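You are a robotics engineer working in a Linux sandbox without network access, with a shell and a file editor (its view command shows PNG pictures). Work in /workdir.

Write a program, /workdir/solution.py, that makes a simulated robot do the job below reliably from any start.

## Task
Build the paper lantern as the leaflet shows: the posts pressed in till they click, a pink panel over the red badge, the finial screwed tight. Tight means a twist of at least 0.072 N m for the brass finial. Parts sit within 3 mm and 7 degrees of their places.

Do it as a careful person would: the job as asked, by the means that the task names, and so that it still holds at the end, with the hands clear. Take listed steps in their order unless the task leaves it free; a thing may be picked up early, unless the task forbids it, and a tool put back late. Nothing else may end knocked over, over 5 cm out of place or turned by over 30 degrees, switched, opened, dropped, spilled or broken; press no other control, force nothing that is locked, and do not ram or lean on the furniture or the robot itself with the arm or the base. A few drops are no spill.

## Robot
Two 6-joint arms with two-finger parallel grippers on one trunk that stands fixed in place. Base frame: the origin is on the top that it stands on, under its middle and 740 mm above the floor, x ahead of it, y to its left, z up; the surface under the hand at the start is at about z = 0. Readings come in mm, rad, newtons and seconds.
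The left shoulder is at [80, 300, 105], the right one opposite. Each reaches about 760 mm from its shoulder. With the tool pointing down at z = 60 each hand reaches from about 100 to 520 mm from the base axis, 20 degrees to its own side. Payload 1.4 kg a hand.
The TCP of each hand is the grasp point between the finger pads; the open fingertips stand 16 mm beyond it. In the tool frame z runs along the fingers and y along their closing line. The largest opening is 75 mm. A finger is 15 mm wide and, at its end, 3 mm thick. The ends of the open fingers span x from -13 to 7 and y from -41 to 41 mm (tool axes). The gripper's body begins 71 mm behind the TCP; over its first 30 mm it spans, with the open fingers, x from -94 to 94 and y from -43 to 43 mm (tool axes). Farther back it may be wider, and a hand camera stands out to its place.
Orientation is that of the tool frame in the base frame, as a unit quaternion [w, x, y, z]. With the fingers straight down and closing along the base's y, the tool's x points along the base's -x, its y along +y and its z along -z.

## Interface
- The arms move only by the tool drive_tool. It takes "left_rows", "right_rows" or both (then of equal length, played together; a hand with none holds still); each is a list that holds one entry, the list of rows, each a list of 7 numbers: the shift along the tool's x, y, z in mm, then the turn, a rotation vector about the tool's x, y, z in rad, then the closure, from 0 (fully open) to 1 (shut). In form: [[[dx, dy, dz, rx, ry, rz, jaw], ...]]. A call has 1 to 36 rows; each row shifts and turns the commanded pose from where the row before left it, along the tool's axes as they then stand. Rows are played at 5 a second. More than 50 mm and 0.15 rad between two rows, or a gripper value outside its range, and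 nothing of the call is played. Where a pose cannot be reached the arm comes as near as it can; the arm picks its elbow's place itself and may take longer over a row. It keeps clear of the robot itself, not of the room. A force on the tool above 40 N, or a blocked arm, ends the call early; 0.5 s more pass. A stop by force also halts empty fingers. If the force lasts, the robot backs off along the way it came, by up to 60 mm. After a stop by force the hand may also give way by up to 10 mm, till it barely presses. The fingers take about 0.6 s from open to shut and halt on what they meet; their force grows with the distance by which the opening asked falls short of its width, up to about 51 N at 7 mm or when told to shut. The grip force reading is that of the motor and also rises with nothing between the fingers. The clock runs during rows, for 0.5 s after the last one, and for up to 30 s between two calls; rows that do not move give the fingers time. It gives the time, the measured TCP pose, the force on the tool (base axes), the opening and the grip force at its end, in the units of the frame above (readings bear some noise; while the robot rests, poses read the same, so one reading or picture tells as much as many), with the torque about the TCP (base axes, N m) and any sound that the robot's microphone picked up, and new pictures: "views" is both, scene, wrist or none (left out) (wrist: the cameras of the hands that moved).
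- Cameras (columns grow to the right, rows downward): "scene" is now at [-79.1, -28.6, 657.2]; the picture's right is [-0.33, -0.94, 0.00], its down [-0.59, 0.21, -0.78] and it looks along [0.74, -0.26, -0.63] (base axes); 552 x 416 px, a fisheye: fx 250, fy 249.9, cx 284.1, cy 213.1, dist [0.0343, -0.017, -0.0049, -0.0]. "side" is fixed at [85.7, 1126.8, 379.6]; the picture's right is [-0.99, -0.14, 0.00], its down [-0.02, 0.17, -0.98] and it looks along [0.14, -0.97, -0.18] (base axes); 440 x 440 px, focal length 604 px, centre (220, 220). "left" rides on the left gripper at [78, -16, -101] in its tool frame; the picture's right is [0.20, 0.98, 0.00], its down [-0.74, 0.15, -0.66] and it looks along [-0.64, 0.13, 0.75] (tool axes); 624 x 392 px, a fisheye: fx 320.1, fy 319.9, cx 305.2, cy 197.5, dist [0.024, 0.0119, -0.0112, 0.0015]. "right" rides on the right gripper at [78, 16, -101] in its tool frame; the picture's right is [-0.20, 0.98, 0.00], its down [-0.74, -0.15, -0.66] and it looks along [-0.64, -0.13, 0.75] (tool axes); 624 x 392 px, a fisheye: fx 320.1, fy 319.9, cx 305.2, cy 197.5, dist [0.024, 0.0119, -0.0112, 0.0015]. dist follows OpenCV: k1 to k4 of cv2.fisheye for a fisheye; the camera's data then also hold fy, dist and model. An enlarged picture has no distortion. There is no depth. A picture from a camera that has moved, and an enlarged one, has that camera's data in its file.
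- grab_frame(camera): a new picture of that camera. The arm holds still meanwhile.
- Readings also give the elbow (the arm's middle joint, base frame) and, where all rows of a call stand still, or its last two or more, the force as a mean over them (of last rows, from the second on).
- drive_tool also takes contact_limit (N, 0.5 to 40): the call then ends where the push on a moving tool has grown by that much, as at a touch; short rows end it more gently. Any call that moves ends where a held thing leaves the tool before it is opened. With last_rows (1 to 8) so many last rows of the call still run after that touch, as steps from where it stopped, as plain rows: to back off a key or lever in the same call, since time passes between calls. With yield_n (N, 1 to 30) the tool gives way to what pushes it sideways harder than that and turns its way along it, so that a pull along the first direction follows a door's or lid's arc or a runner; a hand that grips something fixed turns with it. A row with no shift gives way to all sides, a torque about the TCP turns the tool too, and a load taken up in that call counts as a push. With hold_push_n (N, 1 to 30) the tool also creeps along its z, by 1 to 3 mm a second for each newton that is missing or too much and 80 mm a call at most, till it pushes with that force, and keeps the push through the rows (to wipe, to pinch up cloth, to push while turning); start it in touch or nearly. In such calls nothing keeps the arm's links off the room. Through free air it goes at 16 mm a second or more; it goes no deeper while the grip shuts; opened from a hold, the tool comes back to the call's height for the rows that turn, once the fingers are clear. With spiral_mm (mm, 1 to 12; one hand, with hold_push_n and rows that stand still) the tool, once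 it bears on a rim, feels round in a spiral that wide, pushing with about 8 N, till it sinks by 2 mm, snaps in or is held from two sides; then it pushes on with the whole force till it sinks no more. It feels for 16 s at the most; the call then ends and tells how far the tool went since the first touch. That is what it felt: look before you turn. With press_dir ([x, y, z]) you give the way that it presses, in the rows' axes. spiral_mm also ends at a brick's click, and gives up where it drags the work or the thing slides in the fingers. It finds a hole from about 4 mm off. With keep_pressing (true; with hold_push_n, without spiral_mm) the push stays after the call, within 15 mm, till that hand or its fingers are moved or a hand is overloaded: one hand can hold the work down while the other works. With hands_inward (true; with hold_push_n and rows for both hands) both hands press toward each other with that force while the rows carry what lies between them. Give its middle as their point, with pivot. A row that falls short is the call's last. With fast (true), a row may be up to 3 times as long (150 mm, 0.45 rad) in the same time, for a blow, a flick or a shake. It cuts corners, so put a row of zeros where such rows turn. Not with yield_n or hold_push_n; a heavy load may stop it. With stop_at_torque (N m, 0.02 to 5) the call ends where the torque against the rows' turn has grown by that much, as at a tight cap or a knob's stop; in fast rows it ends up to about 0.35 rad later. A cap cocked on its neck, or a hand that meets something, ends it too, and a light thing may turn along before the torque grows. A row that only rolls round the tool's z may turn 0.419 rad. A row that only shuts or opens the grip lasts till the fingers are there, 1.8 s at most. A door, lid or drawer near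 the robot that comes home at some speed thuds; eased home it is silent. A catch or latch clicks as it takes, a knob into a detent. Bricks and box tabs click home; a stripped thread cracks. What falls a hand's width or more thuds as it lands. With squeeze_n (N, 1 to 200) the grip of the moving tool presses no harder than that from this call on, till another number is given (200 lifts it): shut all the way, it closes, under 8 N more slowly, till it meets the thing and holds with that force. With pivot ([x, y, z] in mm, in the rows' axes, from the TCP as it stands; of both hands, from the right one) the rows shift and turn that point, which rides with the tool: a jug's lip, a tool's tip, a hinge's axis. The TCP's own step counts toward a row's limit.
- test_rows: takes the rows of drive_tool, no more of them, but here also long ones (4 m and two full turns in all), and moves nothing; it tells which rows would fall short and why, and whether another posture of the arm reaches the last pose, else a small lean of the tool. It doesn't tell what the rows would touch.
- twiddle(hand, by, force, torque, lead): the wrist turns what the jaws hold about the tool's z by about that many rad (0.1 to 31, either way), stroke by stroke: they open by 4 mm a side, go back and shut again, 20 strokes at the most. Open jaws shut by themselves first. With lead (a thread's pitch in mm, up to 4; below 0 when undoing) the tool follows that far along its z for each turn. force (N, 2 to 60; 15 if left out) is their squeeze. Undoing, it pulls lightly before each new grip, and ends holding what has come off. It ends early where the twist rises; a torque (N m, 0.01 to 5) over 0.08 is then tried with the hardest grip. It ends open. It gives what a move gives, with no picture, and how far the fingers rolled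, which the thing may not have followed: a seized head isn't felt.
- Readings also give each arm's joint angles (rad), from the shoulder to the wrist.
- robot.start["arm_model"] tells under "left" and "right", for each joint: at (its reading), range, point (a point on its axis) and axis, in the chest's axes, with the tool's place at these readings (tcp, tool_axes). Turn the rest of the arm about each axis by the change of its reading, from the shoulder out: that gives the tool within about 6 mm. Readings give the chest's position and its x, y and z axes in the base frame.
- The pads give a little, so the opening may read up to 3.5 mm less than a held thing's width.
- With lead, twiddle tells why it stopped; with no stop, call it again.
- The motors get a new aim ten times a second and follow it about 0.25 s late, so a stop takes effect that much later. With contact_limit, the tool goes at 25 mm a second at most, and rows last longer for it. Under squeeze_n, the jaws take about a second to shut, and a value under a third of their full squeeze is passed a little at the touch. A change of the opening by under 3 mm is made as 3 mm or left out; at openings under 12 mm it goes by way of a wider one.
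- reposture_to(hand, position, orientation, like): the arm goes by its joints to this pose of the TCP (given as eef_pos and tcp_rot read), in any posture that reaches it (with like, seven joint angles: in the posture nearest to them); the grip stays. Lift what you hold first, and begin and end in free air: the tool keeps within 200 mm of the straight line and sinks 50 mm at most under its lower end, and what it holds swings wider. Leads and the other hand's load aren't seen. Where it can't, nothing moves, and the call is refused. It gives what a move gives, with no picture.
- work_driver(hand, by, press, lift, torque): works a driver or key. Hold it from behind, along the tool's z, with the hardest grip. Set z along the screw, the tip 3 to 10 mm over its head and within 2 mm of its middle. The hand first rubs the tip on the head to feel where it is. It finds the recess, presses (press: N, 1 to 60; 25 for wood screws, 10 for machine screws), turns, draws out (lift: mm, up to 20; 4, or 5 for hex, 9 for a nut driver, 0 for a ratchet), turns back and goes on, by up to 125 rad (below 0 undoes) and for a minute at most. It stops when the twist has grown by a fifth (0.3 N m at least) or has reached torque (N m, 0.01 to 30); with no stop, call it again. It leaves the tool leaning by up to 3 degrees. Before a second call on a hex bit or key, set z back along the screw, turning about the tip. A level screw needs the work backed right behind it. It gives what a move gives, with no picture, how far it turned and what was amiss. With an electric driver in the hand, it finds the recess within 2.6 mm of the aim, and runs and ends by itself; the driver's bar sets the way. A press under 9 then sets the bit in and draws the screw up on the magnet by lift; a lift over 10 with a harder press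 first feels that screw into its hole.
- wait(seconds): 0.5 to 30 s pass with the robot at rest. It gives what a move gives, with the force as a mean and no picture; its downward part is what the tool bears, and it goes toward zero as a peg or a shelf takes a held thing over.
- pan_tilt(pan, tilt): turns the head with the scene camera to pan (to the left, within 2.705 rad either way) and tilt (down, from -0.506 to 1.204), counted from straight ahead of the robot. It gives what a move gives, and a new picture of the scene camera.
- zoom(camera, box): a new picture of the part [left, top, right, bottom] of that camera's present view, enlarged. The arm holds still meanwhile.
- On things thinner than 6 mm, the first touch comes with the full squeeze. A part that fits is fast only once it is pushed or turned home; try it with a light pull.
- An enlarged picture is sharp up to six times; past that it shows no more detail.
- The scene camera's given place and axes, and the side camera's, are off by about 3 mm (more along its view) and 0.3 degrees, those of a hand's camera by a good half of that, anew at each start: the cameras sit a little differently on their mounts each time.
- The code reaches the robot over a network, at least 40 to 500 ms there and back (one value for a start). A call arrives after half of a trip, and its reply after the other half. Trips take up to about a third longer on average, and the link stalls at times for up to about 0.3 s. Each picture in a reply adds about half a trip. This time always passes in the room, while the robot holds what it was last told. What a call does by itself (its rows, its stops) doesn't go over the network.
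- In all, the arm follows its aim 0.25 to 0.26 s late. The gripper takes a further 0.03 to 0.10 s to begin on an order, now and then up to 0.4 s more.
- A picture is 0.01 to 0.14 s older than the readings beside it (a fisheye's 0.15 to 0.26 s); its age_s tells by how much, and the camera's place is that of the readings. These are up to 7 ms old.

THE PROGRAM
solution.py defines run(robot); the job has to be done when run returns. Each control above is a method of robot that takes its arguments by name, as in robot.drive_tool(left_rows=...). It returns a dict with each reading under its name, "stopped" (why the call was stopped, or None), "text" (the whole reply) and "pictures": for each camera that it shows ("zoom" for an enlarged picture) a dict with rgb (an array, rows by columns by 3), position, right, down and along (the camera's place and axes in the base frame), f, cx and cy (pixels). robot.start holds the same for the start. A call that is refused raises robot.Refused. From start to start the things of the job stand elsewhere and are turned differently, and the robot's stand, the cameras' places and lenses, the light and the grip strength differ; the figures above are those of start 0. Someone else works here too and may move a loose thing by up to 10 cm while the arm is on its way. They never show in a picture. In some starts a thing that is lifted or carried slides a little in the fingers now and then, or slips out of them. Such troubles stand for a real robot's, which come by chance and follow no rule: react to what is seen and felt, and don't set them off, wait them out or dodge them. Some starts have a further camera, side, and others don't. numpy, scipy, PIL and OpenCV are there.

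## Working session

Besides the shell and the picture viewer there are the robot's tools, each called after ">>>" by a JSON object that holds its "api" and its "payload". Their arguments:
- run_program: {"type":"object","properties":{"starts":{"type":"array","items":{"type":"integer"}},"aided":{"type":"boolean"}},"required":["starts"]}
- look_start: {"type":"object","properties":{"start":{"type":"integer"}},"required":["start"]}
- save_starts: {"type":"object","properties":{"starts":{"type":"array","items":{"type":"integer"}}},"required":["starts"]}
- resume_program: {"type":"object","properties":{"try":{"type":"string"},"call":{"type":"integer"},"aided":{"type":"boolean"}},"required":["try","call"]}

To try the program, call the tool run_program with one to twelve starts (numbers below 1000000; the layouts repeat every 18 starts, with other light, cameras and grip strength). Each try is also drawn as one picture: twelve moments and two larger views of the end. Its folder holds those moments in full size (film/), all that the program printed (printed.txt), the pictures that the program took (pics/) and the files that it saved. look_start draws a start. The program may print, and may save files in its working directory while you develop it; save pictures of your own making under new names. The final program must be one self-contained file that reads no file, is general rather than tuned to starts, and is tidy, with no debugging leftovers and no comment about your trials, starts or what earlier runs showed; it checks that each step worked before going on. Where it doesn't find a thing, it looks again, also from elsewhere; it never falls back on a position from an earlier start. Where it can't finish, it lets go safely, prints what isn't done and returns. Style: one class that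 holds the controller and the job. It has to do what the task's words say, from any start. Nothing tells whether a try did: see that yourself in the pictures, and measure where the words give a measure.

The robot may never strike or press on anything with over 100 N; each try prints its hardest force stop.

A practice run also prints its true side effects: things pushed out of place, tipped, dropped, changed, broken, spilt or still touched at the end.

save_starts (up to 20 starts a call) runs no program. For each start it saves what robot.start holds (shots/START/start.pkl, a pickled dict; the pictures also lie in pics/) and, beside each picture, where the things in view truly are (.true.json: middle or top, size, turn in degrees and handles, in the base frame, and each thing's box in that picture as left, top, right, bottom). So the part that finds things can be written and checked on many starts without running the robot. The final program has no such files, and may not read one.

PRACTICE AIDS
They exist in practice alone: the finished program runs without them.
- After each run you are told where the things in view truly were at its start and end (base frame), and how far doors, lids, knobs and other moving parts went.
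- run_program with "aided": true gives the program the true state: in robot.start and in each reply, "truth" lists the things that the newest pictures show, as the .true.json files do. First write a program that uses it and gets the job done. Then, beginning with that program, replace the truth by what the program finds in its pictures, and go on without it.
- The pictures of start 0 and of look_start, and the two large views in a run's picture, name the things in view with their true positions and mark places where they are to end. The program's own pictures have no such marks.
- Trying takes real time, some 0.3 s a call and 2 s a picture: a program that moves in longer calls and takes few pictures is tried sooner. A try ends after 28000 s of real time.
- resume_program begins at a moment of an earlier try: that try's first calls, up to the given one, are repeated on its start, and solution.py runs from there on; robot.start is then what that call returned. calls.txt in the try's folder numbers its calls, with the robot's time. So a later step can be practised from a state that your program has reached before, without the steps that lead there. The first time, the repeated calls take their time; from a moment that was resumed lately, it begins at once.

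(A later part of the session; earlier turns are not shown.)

```bash
cd /workdir && cat src/g_*.py src/h_*.py src/i_*.py
```

```text
    # ------------------------------------------------------------ keeping clear

    def obstacles(self, skip=()):
        """The table, the far side with the leaflet and crockery, the side bounds and the parts."""
        blocks = [block(2000, 2000, -500, 0), block(300, 2000, 0, 145, (832, 0)),
                  (pose((512, 0, 0), (0, 29 * DEG, 0)) @ pose((50, 0, 155)), np.array([50, 2000, 155])),
                  block(2000, 100, 0, 1500, (0, self.right_bound - 100)),
                  block(50, 50, 0, 110), (pose((0, 0, 100), (0, -12 * DEG, 0)), np.array([35, 35, 700]))]
        if self.left_bound is not None:
            blocks.append(block(1000, 300, 0, 58, (1180, self.left_bound + 300)))
        if self.unseen():
            blocks.append(block(300, 2000, 0, 66, (400, 0)))
        for name, part in self.parts.items():
            if name not in skip:
                T = self.where(name)
                blocks += [(T @ B, half) for B, half in self.kinds[part.kind].blocks]
        return blocks + self.racks

    def clearance(self, arm, Q, hand, blocks, other_arm=True):
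        """The least free distance of the arm in each posture, from all or just the other's foot."""
        other = self.other(arm)
        middles, radii = body_balls(arm.foot.local, Q, hand)
        theirs, sizes = body_balls(other.foot.local, self.posture(other), HAND_BULK)
        theirs, sizes = (theirs[0], sizes) if other_arm else (theirs[0, :2], sizes[:2])
        gaps = [(distance_to_block(middles[:, 2:], *B) - radii[2:]).min(1) for B in blocks]
        own = length(middles[:, 18:, None] - middles[:, None, :6]) - radii[18:, None] - radii[:6]
        between_arms = length(middles[:, :, None] - theirs) - radii[:, None] - sizes
        return np.min(gaps + [own.min((1, 2)) - 10, between_arms.min((1, 2)) - 25], 0)

    def other(self, arm):
        return self.arms['left' if arm.side == 'right' else 'right']

    def hand_with_load(self, arm):
        hand = hand_balls(arm.side, max(arm.width, 75 * (1 - arm.jaw)))
        if arm.load:
            balls = self.kinds[arm.load.kind].balls
            hand = np.r_[hand, np.c_[apply(arm.load.local, balls[:, :3]), balls[:, 3]]]
        return hand

    def room(self, arm, Q):
        return joint_room(Q - arm.offset - arm.sag * weight_torques(np.nan_to_num(Q)))

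    def find_way(self, arm, goal):
        """Postures from here to the goal, joined by free straight moves of the joints."""
        ends = np.array([self.posture(arm), goal])
        hand = self.hand_with_load(arm)
        blocks = self.obstacles([arm.load.name] if arm.load else [])
        tight = self.clearance(arm, ends, hand, blocks)
        tools = tool_at(arm.foot.local, ends)
        places = tools[:, :3, 3]

        def free(Q):
            away = length(tool_at(arm.foot.local, Q)[:, None, :3, 3] - places)
            need = np.minimum((np.minimum(.7 * tight, tight - 1) + .15 * away).min(1), 22)
            return self.clearance(arm, Q, hand, blocks) > need

        def distance(a, b):
            return length((a - b) * [450, 400, 300, 200, 170, 100])

        def leg_is_free(a, b):
            return free(np.linspace(a, b, 3 + int(distance(a, b) / 14))).all()

        if leg_is_free(*ends):
            return [goal]
        exits = joints_for(arm.foot.local, np.concatenate(
            [raised(up) @ tools @ raised(-back) for up, back in ((50, 0), (0, 50), (100, 0), (30, 80))]))
        exits = exits[self.room(arm, exits) > .02]
        for spread in (.12, .3, .5, .2, .4, .7):
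            share = np.clip(self.random.uniform(-.4, 1.4, (70, 1)), 0, 1)
            lifts = self.random.uniform(0, 1, (70, 1)) * [0, -.4, -.2, 0, 0, 0]
            stops = ends[0] + share * (goal - ends[0]) + lifts + spread * self.random.normal(size=(70, 6))
            stops = np.clip(stops, JOINT_LOW + .06 + arm.offset, JOINT_HIGH - .06 + arm.offset)
            stops = np.r_[exits, stops]
            stops = np.r_[ends, stops[free(stops)]]
            cost = distance(stops[:, None], stops) + 60
            cost[0, 1] = cost[1, 0] = np.inf
            proven = set()
            for _ in range(120):
                before, way = dijkstra(cost, indices=1, return_predecessors=True)[1], [0]
                if before[0] < 0:
                    break
                while way[-1] != 1:
                    way.append(before[way[-1]])
                for leg in zip(way, way[1:]):
                    if leg not in proven and not leg_is_free(*stops[list(leg)]):
                        cost[leg] = cost[leg[::-1]] = np.inf
                        break
                    proven.add(leg)
                else:
                    return list(stops[way[1:]])
        raise Setback(f'no free way for the {arm.side} arm')

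    # ------------------------------------------------------------ moving

    def play(self, arm, aims, rest=1, **options):
        """Plays commanded poses, one a row, and then rests for some rows."""
        aims = [arm.aim, *aims]
        aims += aims[-1:] * rest
        for i in range(0, len(aims) - 1, 36):
            batch = aims[i:i + 37]
            rows = [[*map(float, gap(a, b)), float(arm.jaw)] for a, b in zip(batch, batch[1:])]
            reply = self.take(self.robot.drive_tool(**{arm.side + '_rows': [rows]}, **options))
            arm.aim = batch[-1]
            short = not reply['stopped'] and 'out of reach' in reply['text']
            if reply['stopped'] or short:
                arm.aim, arm.way = tool_at(ARM_FOOT[arm.side], arm.q), np.zeros(6)
            if short:
                self.aim_at_reading(arm, reply)
            if arm.load and (arm.width < arm.hold.width / 2 or 'left the tool' in reply['text']):
                name = arm.load.name
                self.lose(arm.load)
                raise Setback(f'the {name} has slipped from the fingers')
            if reply['stopped']:
                raise Setback(f'the {arm.side} arm was {reply["stopped"]}')
            if short:
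                raise Setback(f'the {arm.side} arm cannot go all the way')
        return reply

    def aim_at_reading(self, arm, reply):
        """Makes the commanded pose, unknown after a row that fell short, the measured one."""
        read = [[float(v) for v in reply[f'{arm.side}_{key}']] for key in ('eef_pos', 'tcp_rot', 'joint angles')]
        with suppress(self.robot.Refused):
            self.take(self.robot.reposture_to(hand=arm.side, position=read[0], orientation=read[1], like=read[2]))

    def follow(self, arm, Q, rest=1, push=0., **options):
        """Moves through true postures, one a row, leading each joint by its friction and play."""
        commands, last = [], self.posture(arm)
        for q in Q:
            arm.way = np.where(abs(q - last) > 4e-4, np.sign(q - last), arm.way)
            commands.append(q + (JOINT_LAG + JOINT_PLAY) * arm.way)
            last = q
        commands = np.array(commands) - self.misreading(arm, np.asarray(Q)) + arm.trim + push
        commands = np.clip(commands, JOINT_LOW, JOINT_HIGH)
        aims = []
        for T in tool_at(ARM_FOOT[arm.side], commands):
            last = aims[-1] if aims else arm.aim
            step = gap(last, T)
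            count = int(max(length(step[:3]) / 46, length(step[3:]) / .14)) + 1
            aims += [between(last, T, k / count) for k in range(1, count)] + [T]
        reply = self.play(arm, aims, rest, **options)
        arm.missed = Q[-1] - self.posture(arm)
        return reply

    def travel(self, arm, goal):
        """Goes to a true posture by a free way."""
        last, stops = self.posture(arm), self.find_way(arm, goal)
        for stop in stops:
            poses = tool_at(arm.foot.local, np.linspace(last, stop, 11))
            steps = np.array([gap(a, b) for a, b in zip(poses, poses[1:])])
            rows = 3 + int(12 * max(length(steps[:, :3]).max() / 40, length(steps[:, 3:]).max() / .125))
            share = np.linspace(0, 1, rows + 1)[1:, None]
            share -= np.sin(2 * np.pi * share) / (2 * np.pi) * .25
            arm.trim = arm.trim * .6
            self.follow(arm, last + share * (stop - last), rest=int(stop is stops[-1]))
            last = stop

    def line_to(self, arm, T, step):
        """The true postures along the straight way to a tool pose, a step apart."""
        here = self.where(arm.side)
        away = gap(here, T)
        count = 1 + int(max(length(away[:3]), 120 * length(away[3:])) / step)
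        Q = joints_for(arm.foot.local, np.array([between(here, T, (k + 1) / count)
                                                 for k in range(count)]))
        if self.room(arm, Q).min() < -.01:
            raise Setback(f'the {arm.side} arm cannot reach')
        return Q

    def reach(self, arm, T):
        return self.line_to(arm, T, 1e4)[0]

    def glide(self, arm, T, step=8, **options):
        return self.follow(arm, self.line_to(arm, T, step), **options)

    def settle(self, arm, goal, within, point=(0, 0, 0), tries=5):
        """Works the joints' friction off till this point of the tool is where the goal has it."""
        T = tool_at(arm.foot.local, goal)
        for _ in range(tries):
            here = self.where(arm.side)
            off = length((apply(here, point) - apply(T, point)) * [1, 1, .4])
            if off < within and length(gap(here, T)[3:]) < .012 * within:
                return
            arm.trim = np.clip(arm.trim + .5 * arm.missed, -.04, .04)
            self.follow(arm, [goal])

    def set_jaws(self, arm, opening, **options):
        arm.jaw = 1 - opening / 75
        return self.play(arm, [], rest=2, **options)

    def way_back(self, arm, T, distance):
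        """The postures from a tool pose back along the fingers, as far as the arm reaches."""
        backs = np.array([raised(-back) for back in np.linspace(0, distance, 8)])
        Q = joints_for(arm.foot.local, T @ backs)
        return Q[:max(1, (np.minimum.accumulate(self.room(arm, Q)) > -.01).sum())]

    def draw_back(self, arm, wider=0):
        """Opens the hand that stands round a part and draws it back as far as it can."""
        hold, arm.hold = arm.hold, None
        self.set_jaws(arm, hold.opening + wider)
        way = self.way_back(arm, self.where(arm.side), hold.back)[1:]
        if len(way):
            self.follow(arm, way)
    # ------------------------------------------------------------ choosing grips

    def grips(self, kind, hold):
        """Ways to hold an upright part: the tool's pose in its frame, where to let go, a cost."""
        corners = np.concatenate(self.kinds[kind].shape.solids)
        best, least, most = hold.tilts
        grips = []
        for rank, (height, x, z, let_go) in enumerate(hold.spots):
            for tilt in range(least, most + 1, 4):
                G = raised(height) @ tool_turn(0, tilt * DEG) @ pose((-x, 0, -z))
                if apply(inv(G), corners)[:, 2].min() > -63:
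                    cost = (best - tilt) * .3 if tilt < best else tilt - best
                    grips += [(turn @ G, let_go, cost + 7 * rank) for turn in turns(hold.sides)]
        return grips

    def eased(self, arm, T, foot, most):
        """Postures for tool poses, leant outward round a part's foot as little as the wrist needs.

        Also returns by how much they lean.
        """
        outward = spin(2, np.arctan2(*(foot - arm.foot.local[:3, 3])[1::-1]))
        outward[:3, 3] = foot
        leans = np.linspace(0, most, 1 + int(np.ceil(most / (.75 * DEG))))
        Q = joints_for(arm.foot.local, outward @ spin(1, -leans) @ inv(outward) @ T[..., None, :, :])
        best = (np.minimum(self.room(arm, Q), .045) - .02 * leans).argmax(-1)
        return np.take_along_axis(Q, best[..., None, None], -2)[..., 0, :], leans[best]

    def strain(self, arm, Q):
        """A cost for postures near a joint limit or far out, where the arm is softest."""
        room = self.room(arm, Q)
        Q = np.nan_to_num(Q)
        strain = (150 * np.maximum(.12 - room, 0) + 25 * np.maximum(1.3 - Q[..., 2], 0) ** 2
                  + 10 * np.maximum(Q[..., 1], 0) ** 2 + 5 * Q[..., 4] ** 2 + Q[..., 5] ** 2)
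        return np.where(room > .03, strain, np.inf)

    def plan(self, part, seat, hold=None, sides=ARM_FOOT, gone=()):
        """The best arm, grip and turn of the seat for putting a part on this seat (a world pose)."""
        hold, seated = hold or HOLDS[part.kind], part.parent == 'base'
        seat_turns = turns(1 if seated else self.kinds[part.kind].ways)
        G, let_go, cost = (np.array(v) for v in zip(*self.grips(part.kind, hold)))
        T, back = self.where(part.name), raised(-hold.back)
        picks = np.stack([T @ G @ back, T @ G, raised(hold.lift) @ T @ G], 1)
        seats = seat @ seat_turns @ G[:, None]
        loose = seats.copy()
        loose[..., 2, 3] += let_go[:, None]
        heights = [hold.entry + HOVER] + [height for height, _ in hold.leeway[1:-1]]
        options = []
        for side in sides:
            arm = self.arms[side]
            Qa = joints_for(arm.foot.local, picks)
            down, leans = zip(*(self.eased(arm, raised(h) @ seats, seat[:3, 3] + h * UP,
                                           np.interp(h, *zip(*hold.leeway)) * DEG) for h in heights))
            Qb = np.stack([*down, joints_for(arm.foot.local, loose),
                           joints_for(arm.foot.local, loose @ back)], 2)
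            strain = self.strain(arm, Qb)
            strain = np.minimum(strain.max(2), strain[..., :-1].max(2) + 10) + leans[0] / DEG
            strain[strain > np.sort(strain, 1)[:, 1:2]] = np.inf
            total = (cost + self.strain(arm, Qa).max(1))[:, None] + 1.5 * strain
            options += [(total[g, k], side, g, k, Qa[g], Qb[g, k])
                        for g, k in zip(*np.nonzero(np.isfinite(total)))]
        blocks = self.obstacles([part.name, *gone])
        best = None
        for total, side, g, k, Qa, Qb in sorted(options, key=lambda option: option[0])[:200]:
            if best and total > best.cost:
                break
            arm = self.arms[side]
            Q = Qa if seated else np.r_[Qa, Qb]
            free = np.nanmin(self.clearance(arm, Q, hand_balls(side, hold.opening), blocks, False))
            total += 3 * max(hold.free + 6 - free, 0)
            if free > hold.free and not (best and best.cost < total):
                best = Record(cost=total, arm=arm, grip=G[g], turn=seat_turns[k], let_go=let_go[g])
        return best
    # ------------------------------------------------------------ places for the arms

    def viewpoints(self, arm, point, near, far, margin):
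        """Free postures from which the hand's camera sees the point over its fingers."""
        Q = self.random.uniform([-.7, -.6, .8, .5, -.7, -1.6], [.7, 1.1, 2.4, 1.45, .7, 1.6], (15000, 6))
        Q[:, 0] += np.arctan2(*(point - arm.foot.local[:3, 3])[1::-1])
        C = tool_at(arm.foot.local, Q) @ arm.mount
        seen = np.einsum('nij,ni->nj', C[:, :3, :3], point - C[:, :3, 3])
        Q = Q[(length(seen) > near) & (length(seen) < far) & (unit(seen) @ unit(np.array([0, -.25, 1])) > .97)
              & (C[:, 2, 3] - point[2] > .65 * length(seen)) & (self.room(arm, Q) > .05)]
        if len(Q):
            Q = Q[self.clearance(arm, Q, self.hand_with_load(arm), self.obstacles()) > margin]
        return Q

    def park(self, arm, points, worth=1., berth=0):
        """Puts an arm where it hides the least of these points from the head, and keeps off them."""
        outward = 1 if arm.side == 'left' else -1
        Q = np.array([self.posture(arm)] + [
            (outward * swing, *rest, 0, 0) for swing in np.arange(-1.35, 2.1, .15)
            for rest in ((-.6, 1.9, 1.2), (-.2, 1.6, 1.3), (.15, 1.2, 1.3), (.55, .8, 1.2))])
        free = self.clearance(arm, Q, self.hand_with_load(arm), self.obstacles())
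        middles, radii = body_balls(arm.foot.local, Q, HAND_BULK)
        eye, worth = self.head[:3, 3], worth * np.ones(len(points))
        cost = np.array([behind_balls(points - eye, balls - eye, radii + 15) @ worth
                         for balls in middles]) / worth.sum() * 100
        cost += 1e3 * (free < min(free[0], 12)) + 5 * np.maximum(25 - free, 0)
        cost[1:] += 3 + 1.5 * length(Q[1:] - Q[0])
        if berth:
            near = berth - (length(middles[:, 2:, None] - points) - radii[2:, None]).min(2)
            cost += .3 * np.maximum(near.max(1), 0) + .6 * np.maximum(near, 0).mean(1)
        if cost.argmin():
            self.travel(arm, Q[cost.argmin()])

    def make_way(self, arm, *names):
        """Parks the other arm clear of this one's work between the named parts."""
        places = np.array([self.middle(name) for name in names])
        path = np.linspace(places[0], places[-1], 5)
        self.park(self.other(arm), np.concatenate([path + (60 * a, 60 * b, z) for a, b in CORNERS
                                                   for z in (0, 150)]), berth=200)

    def look(self, camera, names, radius=0):
        """Takes a picture and measures the named parts in it; tells for each if it is there."""
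        picture = self.snap(camera, self.middle(names[0]), radius)
        return [self.measure(picture, name) for name in names]

    def calibrate(self, arm, views=4):
        """Learns an arm's errors by looking at the base from several postures."""
        seen = []
        arm.jaw = 0
        for _ in range(2 * views):
            Q = self.viewpoints(arm, self.middle('base'), 190, 330, 25 if seen else 45)
            if not len(Q):
                continue
            merit = -length(Q - self.posture(arm))
            if seen:
                merit = .3 * merit + length((Q[:, None] - seen) * [2, 1.5, 1.5, 1.5, 1.5, .8]).min(1)
            self.travel(arm, Q[merit.argmax()])
            picture = self.snap(arm.side)
            if self.measure(picture, 'base', least=.62, tries=12):
                seen.append(self.posture(arm))
                self.read_badge(picture)
                for part in self.parts.values():
                    if part.kind in ('post', 'frame', 'roof', 'light') and part.parent != 'base':
                        self.measure(picture, part.name, least=.7, tries=1)
            else:
                self.sight_lantern([self.snap('scene', self.middle('base'), 140)])
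            if len(seen) == views:
                arm.calibrated = True
                return
        self.lose(self.parts['base'])
        raise Setback(f'the {arm.side} camera does not find the base')
```

```bash
cd /workdir && cat src/j_*.py src/k_*.py
```

```text
    # ------------------------------------------------------------ picking and placing

    def sight_loose(self, arm, part):
        """Measures a part before it is taken; if it is not there, it counts as lost."""
        picture, before = self.snap(arm.side), self.where(part.name)
        if part.parent == 'base':
            return self.sight_lantern([picture])
        place, axes = self.middle(part.name) * [1, 1, 0], pose(part.local[:3, 3])
        fit = part.kind == 'finial' and self.fit_loose(picture, part.kind, place)
        turned_round = fit and fit.merit > .85 and fit.T[:3, 2] @ before[:3, 2] < .8
        self.doubt(part, [1, 1, .3, .005, .005, .01], axes)
        if not turned_round and any(self.measure_movable([picture], part, [5, 5, 2, .02, .02, .15], axes)):
            moved = gap(before, self.where(part.name))
            if length(moved[:3]) < 12 and length(moved[3:]) < .2:
                return
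        elif not (part.kind in LOOKS and self.confirm(picture, part.kind, place)):
            if self.look('scene', [part.name], 110)[0]:
                return
            self.lose(part)
        raise Setback(f'the {part.name} is not where it was', weight=1 if self.lost else .5)

    def close_on(self, arm, part, grip, hold):
        """Shuts the hand round a part. Returns how far it stood off the grip, or None if it missed."""
        back = raised(-hold.back)
        arm.jaw = 1 - hold.opening / 75
        self.travel(arm, self.reach(arm, self.where(part.name) @ grip @ back))
        self.sight_loose(arm, part)
        self.settle(arm, self.reach(arm, self.where(part.name) @ grip @ back), 4)
        arm.hold = hold
        self.glide(arm, self.where(part.name) @ grip)
        self.look(arm.side, [part.name])
        self.settle(arm, self.reach(arm, self.where(part.name) @ grip), 1.3)
        off = gap(grip, inv(self.where(part.name)) @ self.where(arm.side))
        self.set_jaws(arm, 0, squeeze_n=hold.squeeze)
        return off if abs(arm.width - hold.width) < min(4, hold.width / 2) else None

    def pick(self, part, arm, grip):
        hold = HOLDS[part.kind]
        off = self.close_on(arm, part, grip, hold)
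        if off is None:
            self.lose(part)
            raise Setback(f'the {part.name} is not in the fingers')
        arm.load, part.buried, part.origin, self.heard = part, -20, self.where(arm.side), ''
        self.attach(part, arm.side, inv(grip @ nudge(off * [1, 0, 1, 0, 1, 0])),
                    [1.2, .3, 1.2, .008, .04, .008], np.eye(4))
        self.glide(arm, raised(hold.lift) @ self.where(arm.side), step=5)

    def seat_of(self, part):
        return self.where('base') @ part.seat

    def off_seat(self, part):
        return gap(self.seat_of(part), self.where(part.name))

    def height(self, part):
        return self.off_seat(part)[2]

    def over_seat(self, arm, height, cant=0, shift=0):
        """The true posture that has the held part at this height over its seat.

        With a cant, that is the height of its lower corner, which is shifted outward.
        """
        part, side = arm.load, np.sign(cant)
        corner = pose((side * self.kinds[part.kind].shape.half[0], 0, 0))
        lead = self.seat_of(part) @ pose((*arm.aside + (side * shift, 0), height)) @ corner
        q = self.eased(arm, lead @ spin(1, cant) @ inv(part.local @ corner), lead[:3, 3], 16 * DEG)[0]
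        if self.room(arm, q) < -.01:
            raise Setback(f'the {arm.side} arm cannot reach')
        return q

    def lower(self, arm, height, step=3):
        """Moves the held part up or down over its seat."""
        here = self.height(arm.load)
        heights = np.linspace(here, height, 2 + int(abs(height - here) / step))[1:]
        self.follow(arm, [self.over_seat(arm, h) for h in heights])

    def sight_lantern(self, pictures):
        """Measures the lantern, which any touch may have shifted, and the frame on it."""
        base, frame = self.parts['base'], self.parts['frame']
        self.doubt(base, [.3, .3, 0, 0, 0, .004], base.local)
        seen = self.measure_movable(pictures, base, [5, 5, 0, 0, 0, .06], base.local)
        if False in seen and not any(seen):
            self.lose(base)
            raise Setback('the base is not where it was')
        if frame.parent == 'base':
            for picture in pictures:
                self.measure(picture, frame.name, tries=2)

    def sight_load(self, arm):
        """Measures the lantern and the held part with two cameras."""
        part = arm.load
        point = (self.middle(part.name) + self.seat_of(part)[:3, 3]) / 2
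        pictures = self.snap('scene', point, 125), self.snap(arm.side)
        self.sight_lantern(pictures)
        return self.sight_held(pictures, arm)

    def sight_held(self, pictures, arm):
        """Measures the held part, which may have slid in the fingers."""
        self.doubt(arm.load, [.7, .05, .7, .001, .015, .001])
        twirl = .08 if arm.hold.sides > 4 else .005
        return any(self.measure_movable(pictures, arm.load, [6, .3, 8, .005, .08, twirl], np.eye(4)))

    def show_face(self, arm, q):
        """Measures the held panel near this posture, but turned so that the head sees its face."""
        Q = q + self.random.normal(size=(400, 6)) * [.1, .12, .12, .15, .35, .5]
        Q = Q[self.room(arm, Q) > .03]
        Q = np.r_[[q], Q[self.clearance(arm, Q, self.hand_with_load(arm), self.obstacles([arm.load.name])) > 12]]
        middles, radii = body_balls(arm.foot.local, Q, hand_balls(arm.side, arm.width))
        eye, P = self.head[:3, 3], tool_at(arm.foot.local, Q) @ arm.load.local
        faces = apply(P, [(x, 0, z) for x in (-36, 0, 36) for z in (0, 20, 40, 60)]) - eye
        shown = [(~behind_balls(face, balls - eye, radii + 4)).mean() for face, balls in zip(faces, middles)]
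        merit = np.minimum(shown * abs((unit(faces.mean(1)) * P[:, :3, 1]).sum(1)), .45) - .1 * length(Q - q)
        if merit[0] < min(.35, merit.max()):
            self.travel(arm, Q[merit.argmax()])
            self.sight_load(arm)

    def bear_down(self, arm, force, rest=2):
        """Bears down on the held part where it belongs."""
        q = self.over_seat(arm, 0)
        twists = joint_twists(arm.foot.local, q)
        foot = self.seat_of(arm.load)[:3, 3]
        torques = -force * 1e-3 * (twists[:3] + np.cross(twists[3:].T, foot).T)[2]
        self.follow(arm, [q], rest, push=torques / JOINT_STIFFNESS)

    def line_up(self, arm, height, within, *canted):
        """Comes down to this height over the seat till the part is in line.

        So the joints already run the way they will when it enters.
        """
        Q = [self.over_seat(arm, height + h, *canted) for h in (7, 7, 4.5, 2, 0)]
        goal = (tool_at(arm.foot.local, Q[-1]) @ arm.load.local)[:3, 3]
        for _ in range(5):
            self.follow(arm, Q)
            if length((self.where(arm.load.name)[:3, 3] - goal) * [1, 1, .3]) < within:
                return
            arm.trim = np.clip(arm.trim + .6 * arm.missed, -.04, .04)

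    def drop_in(self, arm, aside):
        """Lowers the held part straight into its opening. Tells if it went in."""
        hold = arm.hold
        self.travel(arm, self.over_seat(arm, hold.entry + HOVER + 3))
        self.sight_load(arm)
        arm.aside = aside
        self.line_up(arm, hold.entry + 4, hold.within * .8)
        for deeper in (0, 7):
            self.lower(arm, max(hold.entry - 11, 0) - deeper)
            if 'snap' in self.heard or self.height(arm.load) < hold.entry - 3:
                return True
        return False

    def slot_in(self, arm, aside):
        """Puts one corner of the held panel into its groove, bears it against the groove's floor
        and rights the panel as it sinks. Tells if it went in.
        """
        part, top = arm.load, arm.hold.entry
        canted = self.seat_of(part) @ raised(top + HOVER) @ spin(1, np.array([-CANT, CANT]))
        cant = (-CANT, CANT)[self.room(arm, joints_for(arm.foot.local, canted @ inv(part.local))).argmax()]
        self.show_face(arm, self.over_seat(arm, top + HOVER + 5, cant))
        self.travel(arm, self.over_seat(arm, top + HOVER + 5, cant))
        self.sight_load(arm)
        arm.aside = aside
        self.line_up(arm, top + 4, arm.hold.within, cant, -2)
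        way = [(-1, 1, -2), (2, 1, -2), (4.5, 1, -2), (5, 1, -2), (5.5, 1, 1), (6, 1, 3.5), (6, 1, 3.5),
               (8, .7, 3.5), (11, .45, 3), (14, .25, 2)]
        self.follow(arm, [self.over_seat(arm, top - depth, cant * share, shift) for depth, share, shift in way])
        return self.height(part) + 37 * abs(self.off_seat(part)[4]) < top - 3.5

    def enter(self, arm):
        """Brings the held part into its opening, feeling a little to the sides if it is stopped."""
        part, hold = arm.load, arm.hold
        if length(self.off_seat(part)[:2]) > 30 and hold.entry < 20:
            self.travel(arm, self.over_seat(arm, hold.entry + 35))
            self.sight_held([self.snap(arm.side)], arm)
        for aside in hold.within * np.array(FEELING):
            arm.aside = np.zeros(2)
            if length(self.off_seat(part)[:2]) < 30 and self.height(part) < hold.entry + HOVER:
                self.lower(arm, hold.entry + HOVER + 4, step=5)
            if (self.slot_in if part.kind == 'panel' else self.drop_in)(arm, aside):
                return
        raise Setback(f'the {part.name} does not go in', weight=3)

    def sink(self, arm, height):
        """Lowers the held part in its opening. Where it catches, it is eased and moved aside."""
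        part, hold = arm.load, arm.hold
        for aside in hold.within * np.array(FEELING[1:]):
            self.lower(arm, height, step=4)
            caught = self.height(part)
            if caught < height + 7.5 or 'snap' in self.heard:
                return
            arm.aside = np.zeros(2)
            self.lower(arm, caught + 12)
            self.sight_load(arm)
            arm.aside = aside
            self.line_up(arm, caught + 3, hold.within)
        raise Setback(f'the {part.name} sticks', weight=3)

    def press_in(self, arm):
        """Bears down on the held post, harder and harder, till it clicks."""
        for force in (8, 13, 18, 24, 30, 36, 42):
            if 'snap' not in self.heard:
                self.bear_down(arm, force)
        self.bear_down(arm, 0)
        if 'snap' not in self.heard:
            raise Setback(f'the {arm.load.name} does not click')

    def sits_well(self, part, pictures):
        """Whether a part sits in its place, or None if it should show there and does not."""
        self.sight_lantern(pictures)
        seen = self.measure_movable(pictures, part, [2, 2, 6, .05, .05, .05], part.seat)
        if False in seen and not any(seen):
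            return None
        off = gap(part.seat, part.local)
        return length([*off[:2], max(off[2], 0)]) < 2.8 and length(off[3:]) < 6 * DEG

    def check_seat(self, arm, part):
        """Looks at a part that has been let go; in doubt, again with the arm out of the way."""
        place = self.middle(part.name)
        if self.sits_well(part, (self.snap('scene', place, 125), self.snap(arm.side))):
            return
        self.attach(part, 'base', part.seat, SEATED)
        self.make_way(self.other(arm), 'base')
        well = self.sits_well(part, [self.snap('scene', place, 125)])
        if well is None:
            self.lose(part)
            raise Setback(f'the {part.name} is not in its place')
        if not well:
            self.attach(part, None, self.where(part.name), [1, 1, 1, .01, .01, .02])
            raise Setback(f'the {part.name} sits badly')

    def place(self, arm):
        """Puts the held part on its seat, lets go and checks how it sits."""
        part, hold = arm.load, arm.hold
        if 'snap' not in self.heard:
            self.enter(arm)
        for height in [h for h in (82, 52, 26) if part.let_go + 9 < h < self.height(part)] + [part.let_go]:
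            self.sink(arm, height)
        if part.kind == 'post':
            self.press_in(arm)
        elif hold.press:
            self.bear_down(arm, hold.press)
            self.bear_down(arm, 0)
        arm.load = None
        self.attach(part, 'base', part.seat, SEATED)
        self.draw_back(arm)
        if part.kind != 'post':
            self.check_seat(arm, part)

    def put_back(self, arm):
        """Sets the held part down where it was taken."""
        part, hold = arm.load, arm.hold
        arm.aside = np.zeros(2)
        if part.seat is not None and length(self.off_seat(part)[:2]) < 30:
            self.lower(arm, hold.entry + HOVER + 4, step=5)
        over = self.reach(arm, raised(hold.lift) @ part.origin)
        self.travel(arm, over)
        self.settle(arm, over, 1)
        self.glide(arm, part.origin, step=4)
        self.lose(part)
        self.draw_back(arm)
    # ------------------------------------------------------------ finding the parts

    def patches(self, picture, kind):
        """The places on the table where a patch of a part's colour and size shows, with a merit."""
        step, look, hides = 3, LOOKS[kind], self.hider(picture['node'], kind)
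        grid = np.stack(np.meshgrid(np.arange(0, 600., step), np.arange(-800, 750., step),
                                    look.height), -1)[:, :, 0]
        points = apply(inv(self.where(picture['node'])), grid)
        mask = tinted(picture, project(picture, points), look.tints) & (points[..., 2] > 0)
        mask[mask] = ~hides(points[mask])
        near = cv2.GaussianBlur(mask.astype(np.float32), (0, 0), look.radius * .5 / step)
        r = int(2 * look.radius / step)
        padded = np.pad(near, r, 'edge')
        around = np.sort([np.roll(padded, np.int64(spot[:2]), (0, 1))[r:-r, r:-r]
                          for spot in ring(r, 0, sides=8)], 0)
        merit = near - around[:7].mean(0)
        x, y = grid[..., 0], grid[..., 1]
        peaks = (merit == cv2.dilate(merit, np.ones((15, 15)))) & (merit > .1)
        peaks &= (x < 535) & (y > -765) & ((x > 100) | (abs(abs(y) - 300) > 120))
        if self.left_bound is not None:
            peaks &= y < self.left_bound
        return zip(merit[peaks], grid[peaks] * [1, 1, 0])

    def fit_loose(self, picture, kind, place):
        """The best fit of a loose part near this place; its merit counts edges and colour."""
        look, shape = LOOKS[kind], self.shape_of(kind)
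        before = heading(self.where(kind)) if kind == 'base' and kind in self.lost else 0
        C, hides = self.where(picture['node']), self.hider(picture['node'], kind)
        view, trials = suited(picture, kind), []
        slopes = self.relation(picture['node'], None)[1]
        for stance in look.stances:
            T = inv(C) @ pose(place, (0, 0, before)) @ stance
            axes, sway = adjoint(inv(stance) @ pose(stance[:3, 3])), adjoint(inv(C @ T)) @ slopes
            reach = picture['f'] * (6 + .7 * look.radius) / length(T[:3, 3])
            T, merit = slide_onto_edges(view, shape, T, axes[:, :2] @ axes[:, :2].T, hides, reach)
            trials.append((merit, T, axes @ np.diag(look.doubt ** 2) @ axes.T + sway @ self.covariance @ sway.T))
        trials.sort(key=lambda trial: -trial[0])
        fits = [fit_outline(view, shape, T, spread, hides, 1) for _, T, spread in trials[:5]]
        fits = [fit for fit in fits if fit and fit.shown > 50]
        for fit in fits:
            rim, outward = fit.line.pixels[fit.line.rim], fit.line.normal[fit.line.rim]
            inside, outside = (tinted(picture, rim + way * outward, look.tints) for way in (-4, 4))
            colour = (inside.sum() - outside.sum()) / max(len(rim), 1)
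            fit.merit += .15 if shape.half[2] > 60 else .4 * min(colour, .6)
            if kind == 'finial':
                fit.merit += .22 * hole_shows(picture, fit.T)
            whole = outline(view, shape, fit.T, lambda points: np.zeros(len(points), bool))
            fit.share = fit.line.size.sum() / whole.size.sum()
            fit.T = C @ fit.T
        return max(fits, key=lambda fit: fit.merit, default=None)

    def confirm(self, picture, kind, place):
        """Fits a loose part near this place, closely; if it is there, it joins the estimate."""
        fit = self.fit_loose(picture, kind, place)
        shape, faint = self.shape_of(kind), self.kinds[kind].faint
        if not fit or fit.merit < .7 - faint:
            return False
        middle = self.hints[kind] = apply(fit.T, shape.middle)
        if picture['node'] == 'scene':
            picture = self.snap('scene', middle, 1.15 * length(shape.half) + 35)
            fit = self.fit_loose(picture, kind, place if kind == 'kit' else middle * [1, 1, 0])
        if not fit or fit.merit < .84 - faint or fit.share < .5:
            return False
        T, look = fit.T, LOOKS[kind]
        self.add_part(kind, kind, T, np.maximum([8, 8, 4, .02, .02, .08], look.doubt))
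        if kind in ('base', 'kit'):
            self.rests_on(kind, 0)
        if not self.measure(picture, kind) or (kind == 'kit' and not self.unpack_kit(picture)):
            self.parts.pop(kind, None)
            return False
        if kind == 'base':
            self.badge_seen &= bool(self.seated('post'))
            self.read_badge(picture)
        if kind == 'roof':
            if lean(T) < .03 and (self.spare is None or T[2, 3] > BOARD / 2):
                self.rests_on(kind, BOARD)
            if self.spare is None:
                self.spare = self.where(kind)[:3, 3]
            self.right_bound = min(self.right_bound, T[1, 3] - 290)
        if kind == 'finial' and lean(T) < .2 and self.spare is not None and length(T[:3, 3] - self.spare) < 40:
            self.rests_on(kind, self.spare[2])
        self.right_bound = min(self.right_bound, T[1, 3] - 120)
        return True

    def unpack_kit(self, picture):
        """Takes the posts and panels of their board as parts, if the panels' colours show."""
        kit, C = self.where('kit'), self.where(picture['node'])
        sorts = []
        for x in RACK_PLACES:
            rim = apply(inv(C) @ kit, [(x + 2, 112 + y, z) for y in (-32, 32) for z in range(92, 114, 3)])
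            pink, green = (tinted(picture, project(picture, rim), [tint]).sum() for tint in (PINK, GREEN))
            sorts.append('pink panel' if pink > green else 'green panel' if green > pink else None)
        left_over = [sort for sort in ('pink panel', 'green panel') if sorts.count(sort) < 2]
        if sorts.count(None) == len(left_over) == 1:
            sorts[sorts.index(None)] = left_over[0]
        if not sorts.count('pink panel') == sorts.count('green panel') == 2:
            return False
        del self.parts['kit']
        self.left_bound = kit[1, 3] + 200
        self.racks = [(kit @ T, half) for T, half in
                      [block(150, 120, 0, 8, (0, 72)), block(142, 14, 0, 24)]
                      + [block(11, 34, 0, 27, (x, 112)) for x in RACK_PLACES]]
        for k, (x, sort) in enumerate(zip(RACK_PLACES, sorts), 1):
            post = self.add_part(f'post {k}', 'post', pose((x, 0, 12)), [.7, .7, .5, .01, .01, .02], 'kit')
            post.buried, post.home = 26, post.local
            panel = self.add_part(f'{sort} {k}', 'panel', pose((x, 112, 8), (0, 0, -np.pi / 2)),
                                  [.8, 1.5, .5, .01, .04, .02], 'kit')
            panel.buried, panel.home, panel.sort = 29, panel.local, sort
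        return True

    def read_badge(self, picture):
        """Turns the base's frame so that its badge is on the -y side, once the badge shows."""
        if self.badge_seen:
            return
        base = self.parts['base']
        spots = [(x, -56.5, z) for x in range(-15, 16, 5) for z in (12, 15, 18)]
        for turn in turns(4):
            T = inv(self.where(picture['node'])) @ base.local @ turn
            facing = inv(T)[1, 3] < -80
            if facing and tinted(picture, project(picture, apply(T, spots)), [RED]).mean() > .4:
                A = adjoint(inv(turn))
                base.local, self.badge_seen = base.local @ turn, True
                self.covariance[base.states] = A @ self.covariance[base.states]
                self.covariance[:, base.states] = self.covariance[:, base.states] @ A.T
                for part in self.parts.values():
                    if part.parent == 'base':
                        part.local, part.seat = inv(turn) @ part.local, inv(turn) @ part.seat
                return

    def seek_badge(self):
        """Looks round the base for its badge, with either hand's camera."""
        arm = self.arms[self.random.choice(list(self.arms))]
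        self.make_way(arm, 'base')
        self.calibrate(arm)
        if not self.badge_seen:
            raise Setback('cannot find the badge', weight=2)

    def search_pictures(self, pictures, kinds):
        """Looks for the kinds in the pictures. Returns the missing ones."""
        missing = []
        for kind in kinds:
            found = sorted(((merit, k, place) for k, picture in enumerate(pictures)
                            for merit, place in self.patches(self.recall(picture), kind)),
                           key=lambda patch: -patch[0])
            found = [(k, place) for _, k, place in found[:6]]
            if kind == 'base' and kind in self.lost:
                spots = self.lost[kind] * [1, 1, 0] + ([(0, 0, 0)] + ring(65, 0, sides=6))
                found = [(k, spot) for spot in spots for k in range(len(pictures))] + found
            if not any(self.confirm(self.recall(pictures[k]), kind, place) for k, place in found):
                missing.append(kind)
        return missing

    def find(self, kinds, near=None):
        """Looks for loose parts over the table, round after round with the arms elsewhere."""
        table = np.array([(x, y, 20.) for x in range(70, 520, 30) for y in range(-720, 620, 30)])
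        worth = np.ones(len(table)) if near is None else .01 + (length(table - near) < 150)
        for round_ in range(6):
            self.hints = {}
            if self.left_bound is not None:
                worth *= table[:, 1] < self.left_bound
            for arm in self.arms.values():
                self.park(arm, table, worth)
            shown = ~self.hider('scene', None)(apply(inv(self.where('scene')), table))
            pictures, least = [], .1 * worth[shown].sum()
            for y in (-500, -180, 150, 450):
                tile = shown & (abs(table[:, 1] - y) < 225)
                if worth[tile & (abs(table[:, 1] - y) < 165)].sum() > least:
                    pictures.append((self.snap('scene', np.array([290., y, 30]), 270), tile))
            for _, tile in pictures:
                worth[tile] *= .1
            kinds = self.search_pictures([picture for picture, _ in pictures], kinds)
            worth /= worth.sum()
            for kind in set(kinds) & set(self.hints):
                around = length(table - self.hints[kind]) < LOOKS[kind].radius + 35
                worth += .5 * around / max(around.sum(), 1)
            if kinds and round_ > 1 and 'base' in self.parts:
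                spot = table[np.argmax(worth * self.random.uniform(.7, 1, len(worth)))]
                worth[length(table - spot) < 120] *= .3
                kinds = self.search_pictures(self.peer_at(spot), kinds)
            if not kinds:
                return
        raise Setback('cannot find the ' + ', the '.join(kinds), weight=3)

    def find_again(self, part, near):
        """Looks for a lost part: one from the board first where it stood, then over the table."""
        if part.kind in LOOKS:
            return self.find([part.kind], near)
        sort = part.sort
        for arm in self.arms.values():
            self.park(arm, apply(self.where('kit') @ part.home, self.kinds[part.kind].balls[:, :3]))
        self.add_part(part.name, part.kind, part.home, [2, 2, 1, .02, .04, .03], 'kit')
        part.sort, part.buried = sort, 28
        if not self.look('scene', [part.name], 110)[0]:
            del self.parts[part.name]
            raise Setback(f'cannot find the {part.name}', weight=4)

    def peer_at(self, point):
        """Pictures of a place from the hand that is nearer to it."""
        arm = self.arms['left' if point[1] > 0 else 'right']
        if not arm.calibrated:
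            self.make_way(arm, 'base')
            self.calibrate(arm)
        Q = self.viewpoints(arm, point, 200, 400, 30)
        if arm.load or not len(Q):
            return []
        arm.jaw = 0
        self.travel(arm, Q[length(Q - self.posture(arm)).argmin()])
        return [self.snap(arm.side)]

    def survey(self):
        """Lifts the hands over whatever may stand on the table, and finds the parts."""
        if not self.racks:
            self.racks = [block(200, 2000, 0, 142, (350, 0))]
            for arm in self.arms.values():
                lifts = np.linspace(0, .3, 5)[1:, None] * [0, 1, 0, 0, 0, 0]
                self.follow(arm, self.posture(arm) - lifts, 0)
        self.find(self.unseen())

    def unseen(self):
        seen = [*self.parts, *self.lost] + ['kit'] * (self.left_bound is not None)
        return [kind for kind in LOOKS if kind not in seen]
```

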